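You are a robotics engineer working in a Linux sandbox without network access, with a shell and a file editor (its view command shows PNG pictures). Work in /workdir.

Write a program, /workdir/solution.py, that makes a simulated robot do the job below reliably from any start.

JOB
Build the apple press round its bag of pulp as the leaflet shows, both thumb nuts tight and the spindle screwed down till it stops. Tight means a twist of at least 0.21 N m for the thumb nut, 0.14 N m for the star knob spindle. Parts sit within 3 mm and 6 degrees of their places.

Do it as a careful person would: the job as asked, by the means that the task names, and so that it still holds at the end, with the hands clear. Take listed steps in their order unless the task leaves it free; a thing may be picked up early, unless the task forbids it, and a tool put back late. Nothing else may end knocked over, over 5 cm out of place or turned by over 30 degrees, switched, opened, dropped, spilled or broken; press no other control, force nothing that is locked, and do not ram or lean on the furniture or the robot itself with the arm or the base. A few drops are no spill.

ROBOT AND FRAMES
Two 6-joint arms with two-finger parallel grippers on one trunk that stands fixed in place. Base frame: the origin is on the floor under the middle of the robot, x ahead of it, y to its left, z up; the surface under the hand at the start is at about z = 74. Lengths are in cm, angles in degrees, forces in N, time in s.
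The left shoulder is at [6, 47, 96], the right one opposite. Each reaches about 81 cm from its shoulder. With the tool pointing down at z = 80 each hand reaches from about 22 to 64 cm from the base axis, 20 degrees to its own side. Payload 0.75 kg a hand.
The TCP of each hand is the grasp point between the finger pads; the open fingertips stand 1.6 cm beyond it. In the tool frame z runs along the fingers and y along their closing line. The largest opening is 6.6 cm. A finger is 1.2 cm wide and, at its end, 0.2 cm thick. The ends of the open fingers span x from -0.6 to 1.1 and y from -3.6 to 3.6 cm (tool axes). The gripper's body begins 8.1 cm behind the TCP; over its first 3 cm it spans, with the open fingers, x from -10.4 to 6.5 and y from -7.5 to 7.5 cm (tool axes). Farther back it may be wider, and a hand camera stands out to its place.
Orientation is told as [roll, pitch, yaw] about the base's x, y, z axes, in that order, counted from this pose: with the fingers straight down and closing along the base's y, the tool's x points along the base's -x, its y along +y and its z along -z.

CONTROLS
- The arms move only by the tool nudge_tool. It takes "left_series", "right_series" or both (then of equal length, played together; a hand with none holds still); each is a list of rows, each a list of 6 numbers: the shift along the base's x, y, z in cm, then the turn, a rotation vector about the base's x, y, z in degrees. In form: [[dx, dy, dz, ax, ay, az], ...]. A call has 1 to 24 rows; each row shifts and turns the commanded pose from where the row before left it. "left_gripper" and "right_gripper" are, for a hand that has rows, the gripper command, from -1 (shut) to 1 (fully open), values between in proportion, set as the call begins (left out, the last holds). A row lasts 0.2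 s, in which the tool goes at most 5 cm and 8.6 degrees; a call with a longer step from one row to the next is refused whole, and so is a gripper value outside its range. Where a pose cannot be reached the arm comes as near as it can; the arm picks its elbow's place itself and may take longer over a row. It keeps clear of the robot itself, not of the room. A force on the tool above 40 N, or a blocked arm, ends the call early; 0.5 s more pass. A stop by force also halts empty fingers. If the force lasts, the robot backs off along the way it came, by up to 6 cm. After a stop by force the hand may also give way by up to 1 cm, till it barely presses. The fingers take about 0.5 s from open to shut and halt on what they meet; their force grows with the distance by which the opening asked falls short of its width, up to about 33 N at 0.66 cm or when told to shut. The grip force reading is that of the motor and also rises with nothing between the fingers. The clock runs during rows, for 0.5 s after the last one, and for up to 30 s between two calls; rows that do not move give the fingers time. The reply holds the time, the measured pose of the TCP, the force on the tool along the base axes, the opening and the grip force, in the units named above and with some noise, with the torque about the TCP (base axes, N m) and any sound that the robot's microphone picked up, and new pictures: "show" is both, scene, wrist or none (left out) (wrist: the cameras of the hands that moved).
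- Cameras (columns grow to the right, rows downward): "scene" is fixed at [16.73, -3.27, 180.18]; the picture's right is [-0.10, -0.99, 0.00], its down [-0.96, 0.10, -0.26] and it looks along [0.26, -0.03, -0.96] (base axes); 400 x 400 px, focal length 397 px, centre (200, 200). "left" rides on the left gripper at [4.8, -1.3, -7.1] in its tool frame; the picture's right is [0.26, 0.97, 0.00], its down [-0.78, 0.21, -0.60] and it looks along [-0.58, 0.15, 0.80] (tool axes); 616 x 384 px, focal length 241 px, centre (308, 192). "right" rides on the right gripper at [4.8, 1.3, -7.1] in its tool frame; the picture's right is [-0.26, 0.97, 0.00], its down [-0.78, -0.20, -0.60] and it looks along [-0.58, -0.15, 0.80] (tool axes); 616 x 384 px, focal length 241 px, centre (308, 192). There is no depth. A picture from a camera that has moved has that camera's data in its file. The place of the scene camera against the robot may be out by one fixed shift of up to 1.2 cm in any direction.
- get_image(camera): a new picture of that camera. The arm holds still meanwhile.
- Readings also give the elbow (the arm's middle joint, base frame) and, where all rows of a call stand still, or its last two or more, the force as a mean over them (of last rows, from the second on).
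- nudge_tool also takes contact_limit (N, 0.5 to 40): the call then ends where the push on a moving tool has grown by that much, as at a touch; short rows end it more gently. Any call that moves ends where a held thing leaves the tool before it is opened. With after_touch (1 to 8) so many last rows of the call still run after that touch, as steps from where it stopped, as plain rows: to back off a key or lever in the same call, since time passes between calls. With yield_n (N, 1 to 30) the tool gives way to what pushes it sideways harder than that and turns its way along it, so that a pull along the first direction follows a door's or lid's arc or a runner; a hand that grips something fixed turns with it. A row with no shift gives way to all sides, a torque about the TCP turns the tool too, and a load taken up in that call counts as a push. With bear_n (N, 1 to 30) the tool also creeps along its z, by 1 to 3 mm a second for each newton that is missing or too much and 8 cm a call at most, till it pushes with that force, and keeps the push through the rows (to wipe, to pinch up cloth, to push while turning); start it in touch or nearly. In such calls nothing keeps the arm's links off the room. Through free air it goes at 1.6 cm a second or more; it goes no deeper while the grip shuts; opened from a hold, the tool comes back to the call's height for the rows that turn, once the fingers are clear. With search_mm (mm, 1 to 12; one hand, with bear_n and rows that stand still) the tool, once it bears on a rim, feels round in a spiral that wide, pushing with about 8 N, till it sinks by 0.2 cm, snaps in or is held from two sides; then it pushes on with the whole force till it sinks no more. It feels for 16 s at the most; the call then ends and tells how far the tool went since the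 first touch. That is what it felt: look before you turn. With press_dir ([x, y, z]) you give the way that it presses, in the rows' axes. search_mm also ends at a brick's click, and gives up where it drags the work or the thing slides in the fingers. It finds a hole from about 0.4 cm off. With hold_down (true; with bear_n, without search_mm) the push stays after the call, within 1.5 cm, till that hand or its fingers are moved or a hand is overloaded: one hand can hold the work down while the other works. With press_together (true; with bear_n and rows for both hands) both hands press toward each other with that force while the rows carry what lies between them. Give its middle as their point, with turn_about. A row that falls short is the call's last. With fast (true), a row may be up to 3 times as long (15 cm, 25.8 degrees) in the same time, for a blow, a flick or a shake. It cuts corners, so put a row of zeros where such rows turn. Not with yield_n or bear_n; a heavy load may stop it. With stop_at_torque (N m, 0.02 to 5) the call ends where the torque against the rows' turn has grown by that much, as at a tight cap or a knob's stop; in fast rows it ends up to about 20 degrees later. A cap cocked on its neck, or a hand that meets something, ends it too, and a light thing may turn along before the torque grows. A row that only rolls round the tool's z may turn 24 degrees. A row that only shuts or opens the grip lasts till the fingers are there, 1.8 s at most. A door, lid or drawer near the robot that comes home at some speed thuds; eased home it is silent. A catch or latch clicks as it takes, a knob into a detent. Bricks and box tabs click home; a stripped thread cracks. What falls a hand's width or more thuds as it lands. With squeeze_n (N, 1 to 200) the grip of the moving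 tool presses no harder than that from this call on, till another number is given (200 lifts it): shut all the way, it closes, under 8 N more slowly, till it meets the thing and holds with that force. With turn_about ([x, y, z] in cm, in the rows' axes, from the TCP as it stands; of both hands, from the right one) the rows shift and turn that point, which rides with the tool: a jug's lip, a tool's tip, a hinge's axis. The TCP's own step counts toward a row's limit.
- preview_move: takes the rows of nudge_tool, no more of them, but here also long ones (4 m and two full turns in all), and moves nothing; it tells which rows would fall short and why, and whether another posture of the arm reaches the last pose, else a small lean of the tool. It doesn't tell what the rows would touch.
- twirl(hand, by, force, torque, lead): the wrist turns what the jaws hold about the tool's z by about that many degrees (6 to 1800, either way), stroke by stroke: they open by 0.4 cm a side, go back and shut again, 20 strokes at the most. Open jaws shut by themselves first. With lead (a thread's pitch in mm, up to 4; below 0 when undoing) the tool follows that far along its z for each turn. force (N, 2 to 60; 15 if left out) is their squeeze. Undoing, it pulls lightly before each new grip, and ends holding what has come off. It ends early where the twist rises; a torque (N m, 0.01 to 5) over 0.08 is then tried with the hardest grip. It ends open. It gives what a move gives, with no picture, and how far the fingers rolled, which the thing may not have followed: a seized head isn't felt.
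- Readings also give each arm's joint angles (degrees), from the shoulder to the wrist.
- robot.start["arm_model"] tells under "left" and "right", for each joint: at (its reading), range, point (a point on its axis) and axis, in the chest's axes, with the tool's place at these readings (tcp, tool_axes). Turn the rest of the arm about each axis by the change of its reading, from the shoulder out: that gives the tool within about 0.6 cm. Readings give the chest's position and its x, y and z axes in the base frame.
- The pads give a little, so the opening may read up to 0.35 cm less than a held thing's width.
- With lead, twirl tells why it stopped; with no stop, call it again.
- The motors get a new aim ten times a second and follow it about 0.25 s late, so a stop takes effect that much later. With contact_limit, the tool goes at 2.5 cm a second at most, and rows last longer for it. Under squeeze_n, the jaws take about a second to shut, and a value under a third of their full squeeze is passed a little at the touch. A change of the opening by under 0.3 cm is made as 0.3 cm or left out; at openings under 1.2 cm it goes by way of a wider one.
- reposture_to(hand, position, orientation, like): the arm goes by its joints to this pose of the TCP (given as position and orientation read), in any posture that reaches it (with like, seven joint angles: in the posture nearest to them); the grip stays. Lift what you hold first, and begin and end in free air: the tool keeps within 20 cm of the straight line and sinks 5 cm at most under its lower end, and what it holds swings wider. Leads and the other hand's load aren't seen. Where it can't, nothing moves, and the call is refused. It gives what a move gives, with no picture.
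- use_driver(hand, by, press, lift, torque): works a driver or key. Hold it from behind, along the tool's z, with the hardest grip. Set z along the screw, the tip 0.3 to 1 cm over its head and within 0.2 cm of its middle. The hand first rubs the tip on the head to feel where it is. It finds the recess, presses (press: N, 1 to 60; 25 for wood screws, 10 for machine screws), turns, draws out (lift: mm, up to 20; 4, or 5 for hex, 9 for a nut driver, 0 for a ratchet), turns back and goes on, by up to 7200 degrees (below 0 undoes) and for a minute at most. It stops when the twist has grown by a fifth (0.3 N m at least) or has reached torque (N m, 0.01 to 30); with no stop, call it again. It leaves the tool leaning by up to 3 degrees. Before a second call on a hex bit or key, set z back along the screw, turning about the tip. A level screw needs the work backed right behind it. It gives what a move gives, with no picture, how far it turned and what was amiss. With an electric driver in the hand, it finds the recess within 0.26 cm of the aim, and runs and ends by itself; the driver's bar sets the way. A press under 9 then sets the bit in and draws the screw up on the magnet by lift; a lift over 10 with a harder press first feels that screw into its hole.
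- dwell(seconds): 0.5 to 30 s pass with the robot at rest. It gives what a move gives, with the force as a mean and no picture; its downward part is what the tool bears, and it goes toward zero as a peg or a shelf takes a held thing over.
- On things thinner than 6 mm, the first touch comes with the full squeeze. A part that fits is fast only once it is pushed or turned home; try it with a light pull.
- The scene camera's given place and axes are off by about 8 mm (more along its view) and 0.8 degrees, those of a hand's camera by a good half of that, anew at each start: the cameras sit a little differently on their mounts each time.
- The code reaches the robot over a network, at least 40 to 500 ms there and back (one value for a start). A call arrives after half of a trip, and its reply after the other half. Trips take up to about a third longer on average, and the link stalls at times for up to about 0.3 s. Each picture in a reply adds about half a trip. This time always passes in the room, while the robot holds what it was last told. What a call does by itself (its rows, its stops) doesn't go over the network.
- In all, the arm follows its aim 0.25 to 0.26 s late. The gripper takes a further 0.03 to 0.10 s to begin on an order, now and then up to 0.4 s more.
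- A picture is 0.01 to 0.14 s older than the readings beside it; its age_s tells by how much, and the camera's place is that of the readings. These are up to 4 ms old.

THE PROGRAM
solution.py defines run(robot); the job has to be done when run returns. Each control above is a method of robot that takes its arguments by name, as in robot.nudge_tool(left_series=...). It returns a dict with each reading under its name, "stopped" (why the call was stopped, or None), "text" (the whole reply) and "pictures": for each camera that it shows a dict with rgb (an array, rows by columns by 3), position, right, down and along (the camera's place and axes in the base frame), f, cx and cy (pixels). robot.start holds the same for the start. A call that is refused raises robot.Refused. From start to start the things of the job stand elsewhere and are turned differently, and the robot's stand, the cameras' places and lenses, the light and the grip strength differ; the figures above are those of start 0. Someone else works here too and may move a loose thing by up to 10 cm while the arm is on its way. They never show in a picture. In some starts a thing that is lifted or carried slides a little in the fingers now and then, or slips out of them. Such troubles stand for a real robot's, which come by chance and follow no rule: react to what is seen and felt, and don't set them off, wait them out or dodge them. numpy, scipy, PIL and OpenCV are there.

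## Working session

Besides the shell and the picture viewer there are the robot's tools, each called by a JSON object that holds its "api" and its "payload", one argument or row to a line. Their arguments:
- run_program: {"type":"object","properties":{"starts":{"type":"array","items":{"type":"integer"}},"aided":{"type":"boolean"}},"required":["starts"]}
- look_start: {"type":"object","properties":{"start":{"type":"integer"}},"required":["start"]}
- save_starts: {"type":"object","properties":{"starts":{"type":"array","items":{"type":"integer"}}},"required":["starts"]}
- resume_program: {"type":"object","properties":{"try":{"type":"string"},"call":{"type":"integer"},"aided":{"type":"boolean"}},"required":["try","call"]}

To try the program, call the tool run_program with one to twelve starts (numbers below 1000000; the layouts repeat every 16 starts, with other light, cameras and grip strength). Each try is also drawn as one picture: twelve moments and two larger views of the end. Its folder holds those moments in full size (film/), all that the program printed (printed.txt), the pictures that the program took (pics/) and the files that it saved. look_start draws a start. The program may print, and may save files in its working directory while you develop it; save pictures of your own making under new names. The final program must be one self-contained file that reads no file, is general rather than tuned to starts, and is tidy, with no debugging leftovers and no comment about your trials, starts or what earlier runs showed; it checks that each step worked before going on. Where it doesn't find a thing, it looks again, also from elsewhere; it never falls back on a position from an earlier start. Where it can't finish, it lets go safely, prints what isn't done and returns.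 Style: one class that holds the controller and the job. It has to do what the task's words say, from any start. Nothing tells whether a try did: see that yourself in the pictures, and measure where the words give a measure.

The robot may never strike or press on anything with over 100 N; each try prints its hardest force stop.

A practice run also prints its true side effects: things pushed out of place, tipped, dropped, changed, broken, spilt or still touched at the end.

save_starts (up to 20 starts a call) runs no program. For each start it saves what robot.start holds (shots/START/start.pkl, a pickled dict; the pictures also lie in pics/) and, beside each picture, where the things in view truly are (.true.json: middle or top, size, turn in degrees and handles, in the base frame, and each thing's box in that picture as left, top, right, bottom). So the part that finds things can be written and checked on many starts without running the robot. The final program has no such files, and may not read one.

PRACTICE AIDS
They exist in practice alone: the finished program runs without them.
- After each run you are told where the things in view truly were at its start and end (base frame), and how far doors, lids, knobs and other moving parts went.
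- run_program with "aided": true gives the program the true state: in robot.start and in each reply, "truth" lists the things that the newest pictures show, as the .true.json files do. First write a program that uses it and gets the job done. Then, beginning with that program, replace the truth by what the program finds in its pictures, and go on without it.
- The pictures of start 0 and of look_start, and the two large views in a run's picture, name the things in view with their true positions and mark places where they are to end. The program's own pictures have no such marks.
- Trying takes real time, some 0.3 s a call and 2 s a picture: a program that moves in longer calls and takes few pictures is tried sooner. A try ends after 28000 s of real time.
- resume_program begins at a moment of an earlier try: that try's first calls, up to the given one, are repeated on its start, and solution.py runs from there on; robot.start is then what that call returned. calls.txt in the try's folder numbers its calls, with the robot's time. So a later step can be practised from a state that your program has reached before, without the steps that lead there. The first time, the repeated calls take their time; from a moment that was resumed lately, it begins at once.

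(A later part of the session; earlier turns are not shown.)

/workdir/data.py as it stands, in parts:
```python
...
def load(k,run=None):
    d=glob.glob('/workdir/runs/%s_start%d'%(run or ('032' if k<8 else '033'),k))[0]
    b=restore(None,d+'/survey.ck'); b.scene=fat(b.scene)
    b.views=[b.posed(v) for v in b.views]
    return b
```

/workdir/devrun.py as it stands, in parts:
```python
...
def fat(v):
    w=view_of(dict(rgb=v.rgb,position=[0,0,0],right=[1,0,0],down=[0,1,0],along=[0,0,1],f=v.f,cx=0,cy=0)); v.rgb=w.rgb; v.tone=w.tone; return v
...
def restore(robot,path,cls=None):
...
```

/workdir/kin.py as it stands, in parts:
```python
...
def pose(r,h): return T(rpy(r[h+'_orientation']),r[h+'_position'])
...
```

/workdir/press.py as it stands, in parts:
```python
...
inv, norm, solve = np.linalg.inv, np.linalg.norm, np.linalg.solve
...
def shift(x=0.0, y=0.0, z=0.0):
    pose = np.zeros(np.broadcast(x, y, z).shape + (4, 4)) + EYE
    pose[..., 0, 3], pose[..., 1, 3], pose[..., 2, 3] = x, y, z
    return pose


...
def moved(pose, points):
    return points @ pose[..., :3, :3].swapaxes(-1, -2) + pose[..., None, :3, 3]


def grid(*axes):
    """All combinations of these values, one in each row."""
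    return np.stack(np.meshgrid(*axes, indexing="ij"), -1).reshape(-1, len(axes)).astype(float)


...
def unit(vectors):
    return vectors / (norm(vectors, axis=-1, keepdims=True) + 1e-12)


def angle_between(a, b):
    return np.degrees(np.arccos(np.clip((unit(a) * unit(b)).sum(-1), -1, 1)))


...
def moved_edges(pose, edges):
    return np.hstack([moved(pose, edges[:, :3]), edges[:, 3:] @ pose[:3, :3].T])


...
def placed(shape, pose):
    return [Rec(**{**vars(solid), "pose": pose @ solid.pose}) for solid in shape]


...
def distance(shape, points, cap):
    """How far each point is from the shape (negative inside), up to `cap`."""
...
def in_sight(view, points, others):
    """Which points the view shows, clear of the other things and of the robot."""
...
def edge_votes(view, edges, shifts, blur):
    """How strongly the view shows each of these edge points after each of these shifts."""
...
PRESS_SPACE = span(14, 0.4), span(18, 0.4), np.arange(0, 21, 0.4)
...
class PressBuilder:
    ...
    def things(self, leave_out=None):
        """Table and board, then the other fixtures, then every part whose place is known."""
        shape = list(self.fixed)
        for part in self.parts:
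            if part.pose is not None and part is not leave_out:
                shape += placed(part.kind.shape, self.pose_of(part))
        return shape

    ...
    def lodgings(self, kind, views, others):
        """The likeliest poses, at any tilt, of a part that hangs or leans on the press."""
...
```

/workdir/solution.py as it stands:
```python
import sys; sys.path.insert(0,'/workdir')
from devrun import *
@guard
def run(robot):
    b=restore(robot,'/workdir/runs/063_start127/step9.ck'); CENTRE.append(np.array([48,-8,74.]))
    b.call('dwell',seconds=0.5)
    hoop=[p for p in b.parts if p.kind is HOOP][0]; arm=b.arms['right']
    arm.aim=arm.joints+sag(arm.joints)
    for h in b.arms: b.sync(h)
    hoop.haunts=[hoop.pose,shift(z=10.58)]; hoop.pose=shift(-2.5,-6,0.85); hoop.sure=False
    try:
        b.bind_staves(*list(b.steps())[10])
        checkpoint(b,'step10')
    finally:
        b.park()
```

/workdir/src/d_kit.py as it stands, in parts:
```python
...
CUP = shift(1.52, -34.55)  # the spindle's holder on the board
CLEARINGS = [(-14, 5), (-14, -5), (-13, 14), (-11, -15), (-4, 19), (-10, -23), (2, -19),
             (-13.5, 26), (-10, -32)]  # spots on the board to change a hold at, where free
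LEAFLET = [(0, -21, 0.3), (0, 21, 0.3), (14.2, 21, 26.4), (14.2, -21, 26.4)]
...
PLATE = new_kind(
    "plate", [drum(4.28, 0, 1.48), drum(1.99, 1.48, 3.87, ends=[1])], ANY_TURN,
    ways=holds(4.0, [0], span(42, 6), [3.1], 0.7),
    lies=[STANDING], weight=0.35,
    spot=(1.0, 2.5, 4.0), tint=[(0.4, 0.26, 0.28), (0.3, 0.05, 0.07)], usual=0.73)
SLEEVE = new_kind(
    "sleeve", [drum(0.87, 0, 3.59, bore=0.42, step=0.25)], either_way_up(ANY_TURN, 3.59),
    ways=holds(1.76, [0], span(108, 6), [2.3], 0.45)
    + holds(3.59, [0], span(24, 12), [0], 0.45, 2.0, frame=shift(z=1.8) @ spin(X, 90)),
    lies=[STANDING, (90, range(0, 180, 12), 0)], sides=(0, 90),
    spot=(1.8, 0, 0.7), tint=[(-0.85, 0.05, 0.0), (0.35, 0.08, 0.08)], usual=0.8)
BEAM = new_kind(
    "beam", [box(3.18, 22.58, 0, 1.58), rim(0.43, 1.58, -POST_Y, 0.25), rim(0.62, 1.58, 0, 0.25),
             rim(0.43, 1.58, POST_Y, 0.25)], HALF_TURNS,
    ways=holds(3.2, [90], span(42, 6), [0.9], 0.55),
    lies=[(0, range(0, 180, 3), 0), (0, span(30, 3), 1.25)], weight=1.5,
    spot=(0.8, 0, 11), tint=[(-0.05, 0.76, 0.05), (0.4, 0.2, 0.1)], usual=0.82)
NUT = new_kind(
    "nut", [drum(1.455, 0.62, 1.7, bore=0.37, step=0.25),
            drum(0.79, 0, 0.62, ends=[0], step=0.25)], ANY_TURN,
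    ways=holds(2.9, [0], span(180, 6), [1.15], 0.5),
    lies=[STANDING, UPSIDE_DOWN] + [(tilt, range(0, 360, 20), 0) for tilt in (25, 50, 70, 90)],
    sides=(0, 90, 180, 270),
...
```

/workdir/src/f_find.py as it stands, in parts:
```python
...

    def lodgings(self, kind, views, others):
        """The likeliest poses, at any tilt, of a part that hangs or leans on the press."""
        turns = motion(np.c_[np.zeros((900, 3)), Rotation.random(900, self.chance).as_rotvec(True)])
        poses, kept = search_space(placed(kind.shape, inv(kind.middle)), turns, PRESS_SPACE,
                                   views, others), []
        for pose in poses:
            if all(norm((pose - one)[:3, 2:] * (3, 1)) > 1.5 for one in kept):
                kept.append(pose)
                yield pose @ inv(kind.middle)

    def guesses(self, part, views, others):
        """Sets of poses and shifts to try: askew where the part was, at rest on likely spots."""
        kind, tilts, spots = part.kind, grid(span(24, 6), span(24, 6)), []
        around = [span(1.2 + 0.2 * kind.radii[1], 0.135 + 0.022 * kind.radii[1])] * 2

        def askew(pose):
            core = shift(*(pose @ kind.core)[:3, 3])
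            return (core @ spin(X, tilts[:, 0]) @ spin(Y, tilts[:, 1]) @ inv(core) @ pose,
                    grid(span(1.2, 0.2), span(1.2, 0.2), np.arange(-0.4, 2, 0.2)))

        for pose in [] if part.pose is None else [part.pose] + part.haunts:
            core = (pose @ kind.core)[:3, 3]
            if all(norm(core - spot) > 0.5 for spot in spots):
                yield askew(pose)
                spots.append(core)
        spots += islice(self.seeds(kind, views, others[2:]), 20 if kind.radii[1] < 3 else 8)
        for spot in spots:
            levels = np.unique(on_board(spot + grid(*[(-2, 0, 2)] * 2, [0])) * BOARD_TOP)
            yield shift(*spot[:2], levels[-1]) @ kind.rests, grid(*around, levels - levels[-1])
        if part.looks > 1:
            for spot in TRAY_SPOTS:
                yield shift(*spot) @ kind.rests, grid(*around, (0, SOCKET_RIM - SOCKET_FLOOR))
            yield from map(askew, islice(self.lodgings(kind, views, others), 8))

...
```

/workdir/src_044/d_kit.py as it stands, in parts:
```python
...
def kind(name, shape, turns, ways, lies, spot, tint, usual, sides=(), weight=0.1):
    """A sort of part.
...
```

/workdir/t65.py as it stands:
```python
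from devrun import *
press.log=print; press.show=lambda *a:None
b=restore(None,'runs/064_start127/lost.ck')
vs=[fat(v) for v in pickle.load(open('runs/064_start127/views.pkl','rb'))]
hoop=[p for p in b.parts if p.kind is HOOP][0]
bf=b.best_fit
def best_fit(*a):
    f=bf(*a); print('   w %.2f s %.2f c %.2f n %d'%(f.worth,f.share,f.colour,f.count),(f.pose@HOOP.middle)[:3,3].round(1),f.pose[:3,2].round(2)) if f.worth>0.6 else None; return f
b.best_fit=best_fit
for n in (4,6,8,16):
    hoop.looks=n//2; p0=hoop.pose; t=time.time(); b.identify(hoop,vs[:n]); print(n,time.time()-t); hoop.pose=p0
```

```bash
cd /workdir; export OMP_NUM_THREADS=1 OPENBLAS_NUM_THREADS=1; python - <<'E'
p='src/d_kit.py'; s=open(p).read()
a='''             (-13.5, 26), (-10, -32)]  # spots on the board to change a hold at, where free'''
assert a in s
s=s.replace('''CLEARINGS = [(-14, 5), (-14, -5), (-13, 14), (-11, -15), (-4, 19), (-10, -23), (2, -19),
'''+a,'''CLEARINGS = [(-14, 5), (-14, -5), (-13, 14), (-11, -15), (-4, 19), (-10, -23), (2, -19),
             (-13.5, 26), (-10, -32), (-14, -20), (-14, -27)]  # where a part may be set down''')
open(p,'w').write(s)
E
./build.sh; cat > t67.py <<'E'
from devrun import *
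import glob
press.log=lambda *a:None; press.show=lambda *a:None
d=sys.argv[1]
b=restore(None,d+'/step18.ck')
vs=[]
for f in sorted(glob.glob(d+'/s/*.pkl'))[::-1]:
    s=pickle.load(open(f,'rb'))
    if s['kind']!='spindle': break
    for v in s['views']:
        if v.pose[2,3]>15 and norm(v.pose[:2,3])<40 and all(norm(v.pose[:3,3]-w.pose[:3,3])>4 for w in vs): vs.append(fat(v))
print(len(vs),[v.pose[:3,3].round(0) for v in vs])
for part in b.parts:
    if part.kind in (NUT,SLEEVE,PLATE,BEAM):
        t=time.time(); true=(part.pose@part.kind.middle)[:3,3]
        L=list(islice(b.lodgings(part.kind,vs,b.things(part)),12))
        print(part.kind.name,true.round(1),[(round(norm((p@part.kind.middle)[:3,3]-true),1),int(angle_between(p[:3,2],part.pose[:3,2]))) for p in L],round(time.time()-t))
E
python t67.py runs/063_start121 & python t67.py runs/063_start122 & wait
```

```text
undefined set() unused set()
unknown attrs set() 2090 lines
6 [array([-19.,   5.,  25.]), array([ 2., -8., 30.]), array([-1., -7., 26.]), array([-6., -5., 27.]), array([ 5., 20., 22.]), array([-9.,  2., 30.])]
beam [-0.  -0.1 16.1] [(np.float64(14.0), 120), (np.float64(11.4), 44), (np.float64(10.1), 89), (np.float64(1.8), 23), (np.float64(11.6), 35), (np.float64(4.9), 171), (np.float64(8.2), 167), (np.float64(12.6), 140), (np.float64(9.3), 159), (np.float64(17.6), 136), (np.float64(13.6), 129), (np.float64(4.5), 84)] 7
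plate [-0.  -0.  11.1] [(np.float64(11.4), 48), (np.float64(2.5), 15), (np.float64(12.7), 36), (np.float64(9.7), 129), (np.float64(12.6), 116), (np.float64(1.7), 6), (np.float64(7.7), 88), (np.float64(12.7), 102), (np.float64(10.7), 57), (np.float64(10.7), 138), (np.float64(13.6), 130), (np.float64(11.1), 101)] 7
sleeve [-0.  -9.9 13.4] [(np.float64(11.8), 134), (np.float64(12.6), 50), (np.float64(13.1), 139), (np.float64(11.7), 54), (np.float64(15.2), 144), (np.float64(10.3), 66), (np.float64(10.9), 112), (np.float64(22.3), 103), (np.float64(14.0), 152), (np.float64(28.1), 48), (np.float64(12.8), 33), (np.float64(21.9), 78)] 6
sleeve [ 0.   9.8 13.4] [(np.float64(25.0), 51), (np.float64(25.0), 127), (np.float64(24.2), 45), (np.float64(24.6), 134), (np.float64(18.3), 146), (np.float64(22.7), 29), (np.float64(3.3), 104), (np.float64(12.7), 44), (np.float64(12.7), 138), (np.float64(14.4), 82), (np.float64(23.0), 153), (np.float64(3.9), 87)] 6
nut [-0.  -9.8 17.8] [(np.float64(29.1), 101), (np.float64(7.4), 41), (np.float64(29.0), 130), (np.float64(6.2), 79), (np.float64(28.3), 52), (np.float64(15.3), 40), (np.float64(6.5), 136), (np.float64(5.3), 49), (np.float64(15.6), 132), (np.float64(17.1), 90), (np.float64(29.9), 49), (np.float64(30.5), 128)] 7
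nut [-0.   9.8 17.7] [(np.float64(15.8), 90), (np.float64(18.7), 133), (np.float64(17.9), 44), (np.float64(17.0), 129), (np.float64(16.3), 126), (np.float64(16.5), 85), (np.float64(17.3), 114), (np.float64(17.2), 46), (np.float64(26.1), 57), (np.float64(16.2), 39), (np.float64(17.1), 94), (np.float64(13.4), 95)] 6
6 [array([-4., 17., 28.]), array([-10.,  -8.,  24.]), array([-10.,  -3.,  22.]), array([-10.,   2.,  22.]), array([ 0., 19., 28.]), array([-8., -5., 27.])]
beam [-0.  -0.1 16.1] [(np.float64(6.5), 155), (np.float64(4.4), 168), (np.float64(0.9), 171), (np.float64(5.3), 50), (np.float64(5.4), 136), (np.float64(6.4), 9), (np.float64(1.9), 82), (np.float64(0.8), 56), (np.float64(6.2), 122), (np.float64(5.3), 21), (np.float64(5.3), 23), (np.float64(9.7), 111)] 7
plate [-0.1 -0.1 11.1] [(np.float64(15.0), 20), (np.float64(7.9), 136), (np.float64(5.2), 138), (np.float64(17.6), 125), (np.float64(12.0), 150), (np.float64(15.2), 93), (np.float64(9.0), 113), (np.float64(11.2), 130), (np.float64(12.9), 145), (np.float64(7.5), 148), (np.float64(9.9), 48), (np.float64(9.7), 124)] 7
sleeve [ 0.1 -9.8 13.5] [(np.float64(26.2), 88), (np.float64(26.1), 82), (np.float64(22.6), 145), (np.float64(22.6), 35), (np.float64(7.4), 21), (np.float64(25.2), 94), (np.float64(10.3), 146), (np.float64(19.9), 53), (np.float64(7.4), 164), (np.float64(8.2), 161), (np.float64(14.2), 100), (np.float64(14.2), 164)] 6
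sleeve [-0.   9.9 13.5] [(np.float64(12.8), 81), (np.float64(12.4), 89), (np.float64(7.0), 35), (np.float64(12.0), 91), (np.float64(6.9), 145), (np.float64(24.0), 43), (np.float64(24.0), 18), (np.float64(14.8), 154), (np.float64(23.2), 95), (np.float64(24.2), 165), (np.float64(20.3), 128), (np.float64(8.6), 25)] 5
nut [-0.  -9.8 17.7] [(np.float64(0.5), 4), (np.float64(3.3), 166), (np.float64(19.7), 40), (np.float64(1.3), 158), (np.float64(5.4), 161), (np.float64(18.7), 112), (np.float64(19.4), 130), (np.float64(10.0), 86), (np.float64(6.9), 19), (np.float64(10.7), 166), (np.float64(2.2), 21), (np.float64(16.4), 36)] 7
nut [ 0.   9.8 17.7] [(np.float64(22.2), 43), (np.float64(23.5), 165), (np.float64(32.2), 147), (np.float64(19.3), 85), (np.float64(0.3), 164), (np.float64(21.7), 127), (np.float64(21.9), 161), (np.float64(24.6), 159), (np.float64(18.3), 95), (np.float64(15.0), 35), (np.float64(16.0), 145), (np.float64(29.9), 36)] 8
```

```bash
cd /workdir; export OMP_NUM_THREADS=1 OPENBLAS_NUM_THREADS=1; cat > t67.py <<'E'
from devrun import *
import glob
press.log=lambda *a:None; press.show=lambda *a:None
d=sys.argv[1]
b=restore(None,d+'/step18.ck')
vs=[]
for f in sorted(glob.glob(d+'/s/*.pkl'))[::-1]:
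    s=pickle.load(open(f,'rb'))
    if s['kind']!='spindle': break
    for v in s['views']:
        if v.pose[2,3]>15 and norm(v.pose[:2,3])<40 and all(norm(v.pose[:3,3]-w.pose[:3,3])>4 for w in vs): vs.append(fat(v))
def search_space(shape, turns, axes, views, others):
    points, size, step = grid(*axes), [len(axis) for axis in axes], axes[X][1] - axes[X][0]
    edges = np.vstack([moved_edges(solid.pose, solid.edges) for solid in shape])
    edges, found = edges[::len(edges) // 50 + 1], []
    radius=norm(edges[:, :3], axis=1).max()
    gaps=distance(others, points, 2*radius)
    ways, free = unit(grid(*[(-1, 0, 1)] * 3)[:13]), (gaps > 0.1)&(gaps<2*radius)
    votes = np.zeros((len(ways), len(points)), np.float32)
    for view in views:
        seen=free.copy(); 
        if VIS: seen[free]=in_sight(view,points[free],others)
        for k,way in enumerate(ways):
            e = np.hstack(np.broadcast_arrays(points[seen], way))
            votes[k, seen] += edge_votes(view, e, np.zeros((1, 3)), BLUR)[0]
    border = int(radius / step) + 1
    votes = np.pad(votes.reshape(-1, *size), [(0, 0)] + [(border, border)] * 3)
    near=(gaps<radius).reshape(size)
    for turn in turns:
        turned = moved_edges(turn, edges)
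        nearest = abs(turned[:, 3:] @ ways.T).argmax(1)
        corners = np.round(turned[:, :3] / step).astype(int) + border
        score = near*sum(votes[way][tuple(map(slice, corner, corner + size))]
                    for way, corner in zip(nearest, corners))
        found.append((score.max(), shift(*points[score.argmax()]) @ turn))
    return [pose for _, pose in sorted(found, key=lambda pair: -pair[0])]
press.search_space=search_space
for VIS,BLUR in (0,2),(1,2):
  for part in b.parts:
    if part.kind in (NUT,SLEEVE,PLATE):
        t=time.time(); true=(part.pose@part.kind.middle)[:3,3]
        L=list(islice(b.lodgings(part.kind,vs,b.things(part)),40))
        print(d[-3:],VIS,BLUR,part.kind.name,true.round(1),sum(in_sight(v,moved(part.pose,part.kind.skin),b.things(part)).mean()>0.4 for v in vs),[(k,int(angle_between(p[:3,2],part.pose[:3,2]))) for k,p in enumerate(L) if norm((p@part.kind.middle)[:3,3]-true)<1.2][:5],round(time.time()-t))
E
for k in 121 122 123 124; do python t67.py runs/063_start$k > o$k.txt & done; wait; cat o12?.txt; rm o12?.txt
```

```text
121 0 2 plate [-0.  -0.  11.1] 2 [(4, 168), (5, 151), (29, 13)] 16
121 0 2 sleeve [-0.  -9.9 13.4] 1 [] 9
121 0 2 sleeve [ 0.   9.8 13.4] 1 [] 9
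121 0 2 nut [-0.  -9.8 17.8] 1 [(26, 2), (29, 141)] 10
121 0 2 nut [-0.   9.8 17.7] 3 [(8, 2), (16, 176)] 9
121 1 2 plate [-0.  -0.  11.1] 2 [(4, 165), (5, 6), (9, 141), (20, 161), (21, 161)] 13
121 1 2 sleeve [-0.  -9.9 13.4] 1 [] 8
121 1 2 sleeve [ 0.   9.8 13.4] 1 [] 7
121 1 2 nut [-0.  -9.8 17.8] 1 [] 8
121 1 2 nut [-0.   9.8 17.7] 3 [(2, 9), (15, 166), (24, 172), (29, 68), (33, 155)] 5
122 0 2 plate [-0.1 -0.1 11.1] 0 [] 16
122 0 2 sleeve [ 0.1 -9.8 13.5] 1 [] 9
122 0 2 sleeve [-0.   9.9 13.5] 2 [] 10
122 0 2 nut [-0.  -9.8 17.7] 5 [(1, 3), (29, 170)] 10
122 0 2 nut [ 0.   9.8 17.7] 5 [(3, 3), (36, 83), (39, 14)] 9
122 1 2 plate [-0.1 -0.1 11.1] 0 [] 13
122 1 2 sleeve [ 0.1 -9.8 13.5] 1 [] 7
122 1 2 sleeve [-0.   9.9 13.5] 2 [] 7
122 1 2 nut [-0.  -9.8 17.7] 5 [(14, 11), (20, 24)] 8
122 1 2 nut [ 0.   9.8 17.7] 5 [(1, 8), (8, 168), (9, 4), (17, 44), (19, 20)] 5
123 0 2 plate [ 0.  -0.1 11.1] 0 [(9, 172)] 15
123 0 2 sleeve [-0.1 -9.8 13.5] 1 [(15, 74), (20, 77), (22, 98)] 9
123 0 2 sleeve [ 0.   9.7 13.4] 0 [] 9
123 0 2 nut [-0.  -9.8 17.7] 4 [(13, 50), (23, 128)] 9
123 0 2 nut [ 0.   9.8 17.7] 3 [(14, 178)] 9
123 1 2 plate [ 0.  -0.1 11.1] 0 [(4, 167), (8, 163)] 13
123 1 2 sleeve [-0.1 -9.8 13.5] 1 [] 8
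123 1 2 sleeve [ 0.   9.7 13.4] 0 [] 7
123 1 2 nut [-0.  -9.8 17.7] 4 [(13, 10), (14, 29), (26, 126)] 8
123 1 2 nut [ 0.   9.8 17.7] 3 [(0, 165), (5, 100), (10, 9)] 6
124 0 2 plate [ 0.   0.  11.2] 0 [] 14
124 0 2 sleeve [ 0.   9.7 13.5] 1 [] 8
124 0 2 sleeve [ 0.1 -9.8 13.5] 1 [(22, 105)] 8
124 0 2 nut [ 0.  -9.8 17.7] 3 [(0, 22), (5, 168), (11, 48), (12, 132), (23, 161)] 8
124 0 2 nut [ 0.   9.8 17.7] 3 [(5, 3), (6, 167), (31, 18), (39, 132)] 9
124 1 2 plate [ 0.   0.  11.2] 0 [(27, 37)] 12
124 1 2 sleeve [ 0.   9.7 13.5] 1 [] 7
124 1 2 sleeve [ 0.1 -9.8 13.5] 1 [] 7
124 1 2 nut [ 0.  -9.8 17.7] 3 [(0, 11), (1, 166), (4, 149), (12, 32), (14, 41)] 8
124 1 2 nut [ 0.   9.8 17.7] 3 [(0, 7), (4, 19), (6, 160), (8, 166), (9, 162)] 8
```

```bash
cd /workdir; export OMP_NUM_THREADS=1 OPENBLAS_NUM_THREADS=1; cat > ed.py <<'E'
def edit(p,*pairs):
    s=open(p).read()
    for a,b in pairs:
        if isinstance(a,tuple): a=s[s.index(a[0]):s.index(a[1]) if a[1] else None]
        assert s.count(a)==1,a; s=s.replace(a,b)
    open(p,'w').write(s)
E
python - <<'E'
from ed import edit
edit('src/b_vision.py',(('def search_space(',None),'''def search_space(shape, turns, axes, views, others):
    """The best place on a grid, close to the other things, for a shape at each of these turns.

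    The views vote for edges of thirteen directions at each point of the grid, and each pose
    gathers the votes along its own edges. The poses with the most votes come first.
    """
    edges = np.vstack([moved_edges(solid.pose, solid.edges) for solid in shape])
    edges, radius = edges[::len(edges) // 50 + 1], norm(edges[:, :3], axis=1).max()
    points, size, step = grid(*axes), [len(axis) for axis in axes], axes[X][1] - axes[X][0]
    ways, gaps = unit(grid(*[(-1, 0, 1)] * 3)[:13]), distance(others, points, 2 * radius)
    votes, found = np.zeros((len(ways), len(points)), np.float32), []
    for view in views:
        seen = (gaps > 0.1) & (gaps < 2 * radius)
        seen[seen] = in_sight(view, points[seen], others)
        for tally, way in zip(votes, ways):
            dashes = np.hstack(np.broadcast_arrays(points[seen], way))
            tally[seen] += edge_votes(view, dashes, np.zeros((1, 3)), 2)[0]
    border = int(radius / step) + 1
    votes = np.pad(votes.reshape(-1, *size), [(0, 0)] + [(border, border)] * 3)
    for turn in turns:
        turned = moved_edges(turn, edges)
        nearest = abs(turned[:, 3:] @ ways.T).argmax(1)
        corners = np.round(turned[:, :3] / step).astype(int) + border
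        score = (gaps < radius) * sum(votes[way][tuple(map(slice, corner, corner + size))]
                                      for way, corner in zip(nearest, corners)).ravel()
        found.append((score.max(), shift(*points[score.argmax()]) @ turn))
    return [pose for _, pose in sorted(found, key=lambda pair: -pair[0])]
'''))
edit('src/f_find.py',(('    def lodgings(','    def guesses('),'''    def lodgings(self, kind, views, others):
        """The likeliest poses, at any tilt, of a part that lies, leans or hangs on the press."""
        turns, kept = shift(np.zeros(900)), []
        turns[:, :3, :3] = Rotation.from_quat(self.chance.normal(size=(900, 4))).as_matrix()
        shape = placed(kind.shape, inv(kind.middle))
        for pose in search_space(shape, turns, PRESS_SPACE, views, others):
            if all(norm((pose - one)[:3, 2:] * (3, 1)) > 1.5 for one in kept):
                kept.append(pose)
                yield pose @ inv(kind.middle)

'''),('self.lodgings(kind, views, others), 8)','self.lodgings(kind, views, others), 12)'))
E
./build.sh; python t65.py; sed -n 330,460p src/e_ctl.py
```

```text
undefined set() unused set()
unknown attrs set() 2097 lines
   w 0.81 s 0.59 c 0.49 n 201 [-0.5 -1.  12.9] [ 0.21 -0.01  0.98]
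   w 0.62 s 0.50 c 0.21 n 127 [-0.2 -1.   4.6] [ 0.01 -0.02  1.  ]
   w 1.12 s 0.85 c 0.54 n 590 [-1.8 -7.8  7.9] [-0.22 -0.79  0.57]
identify hoop True True w 1.12 s 0.85 c 0.54 590 4 [-1.81 -7.84  7.88] [-0.22 -0.79  0.57]
4 11.935762882232666
   w 0.81 s 0.59 c 0.49 n 201 [-0.5 -1.  12.9] [ 0.21 -0.01  0.98]
   w 0.60 s 0.47 c 0.23 n 204 [-0.2 -1.   4.4] [-0.02  0.    1.  ]
   w 0.66 s 0.45 c 0.52 n 603 [-2.1 -9.2  8.8] [ 0.2   0.79 -0.58]
   w 1.14 s 0.86 c 0.56 n 709 [-1.8 -7.8  7.9] [-0.22 -0.79  0.57]
identify hoop True True w 1.14 s 0.86 c 0.56 709 5 [-1.8  -7.85  7.89] [-0.22 -0.79  0.57]
6 16.336193323135376
   w 0.72 s 0.51 c 0.50 n 230 [ 1.   0.2 12.7] [ 0.2  -0.    0.98]
   w 0.60 s 0.47 c 0.23 n 204 [-0.2 -1.   4.4] [-0.02  0.    1.  ]
   w 1.07 s 0.82 c 0.50 n 699 [-1.8 -7.8  7.9] [-0.23 -0.79  0.57]
identify hoop True True w 1.07 s 0.82 c 0.50 699 5 [-1.8  -7.84  7.91] [-0.23 -0.79  0.57]
8 15.328796625137329
   w 1.06 s 0.82 c 0.44 n 691 [-1.8 -7.8  7.9] [-0.23 -0.79  0.57]
identify hoop True True w 1.06 s 0.82 c 0.44 691 5 [-1.8  -7.83  7.9 ] [-0.23 -0.79  0.57]
16 21.124063968658447
    def close_fix(self, view):
        """Places a camera whose pose is nearly known. None if too few fixtures are made out."""
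        fine = self.fix(view, FINE_DOUBT)
        bold = self.fix(view, BOLD_DOUBT, reaches=(5, 4, 3, 2, 1.5, 1, 1))
        fit = bold if bold.share > fine.share + 0.07 and bold.count > 100 else fine
        log("  fix", view.hand, round(fit.share, 2), fit.count, fit.six, "BOLD %.2f" % fine.share if fit is bold else "")  #dbg
        return fit if fit.share > 0.4 and fit.count > 60 else None

    def settle(self, view):
        """Places a view's camera as exactly as the fixtures in it allow."""
        fit = self.close_fix(view)
        return self.posed(view, fit.change) if fit else view

    def look(self, *hands):
        """New pictures from these hands, each of which also refines the arm's calibration."""
        views = [self.snap(hand) for hand in hands]
        for view in views:
            fit = self.close_fix(view)
            if fit:
                self.learn(view, fit)
                self.posed(view, fit.change)
                self.calibrate(view.hand, 1)
        return views

    def sight_poses(self, hand, target, headings, tilts, ranges):
        """Tool poses from which the camera has the target in the free part of its picture."""
        heading, tilt, away = grid(headings, tilts, ranges).T
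        to_target = np.asarray(target) - self.ends(hand)[0][:3, 3]
        poses = pointing(heading + np.degrees(np.arctan2(to_target[Y], to_target[X])), tilt)
        reach = self.arms[hand].mount[:3, 3] + away[:, None] * SIGHT
        poses[:, :3, 3] = target - (poses[:, :3, :3] @ reach[..., None])[..., 0]
        return poses

    # -- getting one's bearings

    def wake(self):
        """Opens the hands and draws them up and back to their resting places."""
        for hand in SIDE:
            self.set_opening(hand, OPEN)
            high = self.joints_for(hand, shift(z=8) @ self.tool(hand))
            if self.tool(hand)[Z, 3] < TABLE_HEIGHT + 30 and slack(high) > 0:
                self.run_through(hand, [high])
            self.run_through(hand, [REST])
            self.sync(hand)

    def find_press(self):
        """Sets the press frame roughly, from the scene camera."""
        turns = shift(48, 0, TABLE_HEIGHT) @ spin(Z, span(20, 2))
        shifts = grid(span(16, 0.4), span(24, 0.4), [0])
        for _ in range(3):
            view = view_of(self.robot.get_image(camera="scene")["pictures"]["scene"])
            view.robot = self.body("left") + self.body("right")
            poses = search(self.fixed, turns, shifts, [view], [], 2, 4, 300)
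            fits = [align(placed(self.fixed, pose), pose, [view], [], [2] * 6) for pose in poses]
            fit, pose = max(zip(fits, poses), key=lambda pair: pair[0].share)
            if fit.share > 0.55:
                x, y, _, _, _, yaw = six_of(fit.change @ pose)
                self.base = inv(shift(x, y, TABLE_HEIGHT) @ spin(Z, yaw))
                self.fixed += placed(TRUNK, self.base)
                return
        raise LookupError("the press is not to be seen")

    def fit_mount(self, hand, views):
        """Finds how the camera sits on the gripper, from the fingers in its pictures."""
        mount, doubt = camera_mount(hand), [0.5] * 3 + [0.1] * 3
        own = [Rec(**{**vars(view), "pose": mount, "robot": [], "maps": {}}) for view in views]
        edges = finger_edges(views[0].width)
        starts = search(edges, [EYE], grid(*[span(1.3, 0.1)] * 3), own[:4], [], 2, 2, 60)
        fits = [align(placed(edges, start), mount, own, [], doubt, (5, 4, 3, 2, 1, 1))
                for start in starts]
        fit, start = max(zip(fits, starts), key=lambda pair: pair[0].share)
        self.arms[hand].mount = inv(fit.change @ start) @ mount

    def wide_fix(self, view):
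        """Places a camera whose pose is only roughly known."""
        fit = self.fix(view, WIDE_DOUBT, reaches=(4, 3, 2, 1.5, 1, 1))
        if fit.share < 0.7:
            frame = view.pose
            starts = search(self.fixed, frame @ spin(Z, span(10, 2)) @ inv(frame),
                            grid(span(6, 0.2), span(6, 0.2), span(1.5, 1.5)) @ frame[:3, :3].T,
                            [view], [], 2, 4)
            fits = [self.fix(view, WIDE_DOUBT, start, (6, 4, 3, 2, 1.5, 1, 1)) for start in starts]
            fit = max(fits + [fit], key=lambda one: one.share)
        return fit

    def survey_views(self, hand, spots):
        """Pictures of these spots, each given with a heading and a tilt for the hand."""
        views, (headings, tilts, ranges) = [], (span(30, 15), span(30, 5), (26, 30, 34))
        strain = norm((grid(headings, tilts, ranges) - (0, 0, 26)) * (0.4, 1, 2), axis=1)
        for x, y, heading, tilt in spots:
            poses = self.sight_poses(hand, (x, y, 0), heading + headings, tilt + tilts, ranges)
            joints = self.joints_for(hand, poses)
            front = moved(poses, PALM[1].corners)[..., X].max(1)
            good = (slack(joints) > 5) & (poses[:, Z, 3] > 22) & (front < 15)
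            for k in np.argsort(strain + 1e3 * ~good)[:8]:
                if good[k] and self.route(hand, joints[k], 2.0):
                    self.travel(hand, joints[k])
                    views.append(self.snap(hand))
                    break
        self.travel(hand, REST)
        return views

    def first_calibration(self, hand, views):
        """Calibrates an arm from scratch, the best fixes first. Tells whether that worked."""
        arm = self.arms[hand]
        self.fit_mount(hand, views)
        for spread in 0.03, 0.1, 0.3:
            fits = [self.wide_fix(self.posed(view)) for view in views]
            shares = np.array([fit.share * (fit.count > 150) for fit in fits])
            arm.fixes = []
            for k in np.flatnonzero(shares >= max(shares.max() - spread, min(0.55, shares.max()))):
                self.learn(views[k], fits[k])
            self.calibrate(hand, 4)
            log("calibration", hand, shares, len(arm.fixes))  #dbg
        return (shares > 0.58).sum() >= 6

    def survey(self):
        """Calibrates both arms on the fixtures. Returns the pictures, which cover the table."""
        views = []
        for hand, side in SIDE.items():
            for turn in 0, 12, -12:
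                own = self.survey_views(hand, [(x, -side * y, side * heading + turn, tilt)
                                               for x, y, heading, tilt in SURVEY])
                if self.first_calibration(hand, own):
                    break
                self.arms[hand].calibration = np.zeros(18)
            else:
                raise LookupError(f"the {hand} camera doesn't make out the press")
            views += own
        return [self.settle(self.posed(view)) for view in views]
```

```bash
cd /workdir; cp dev_solution.py solution.py; cp -r src src_066; cat solution.py
```

```text
import sys; sys.path.insert(0,'/workdir')
from devrun import *
@guard
def run(robot):
    PressBuilder(Proxy(robot)).build()
```

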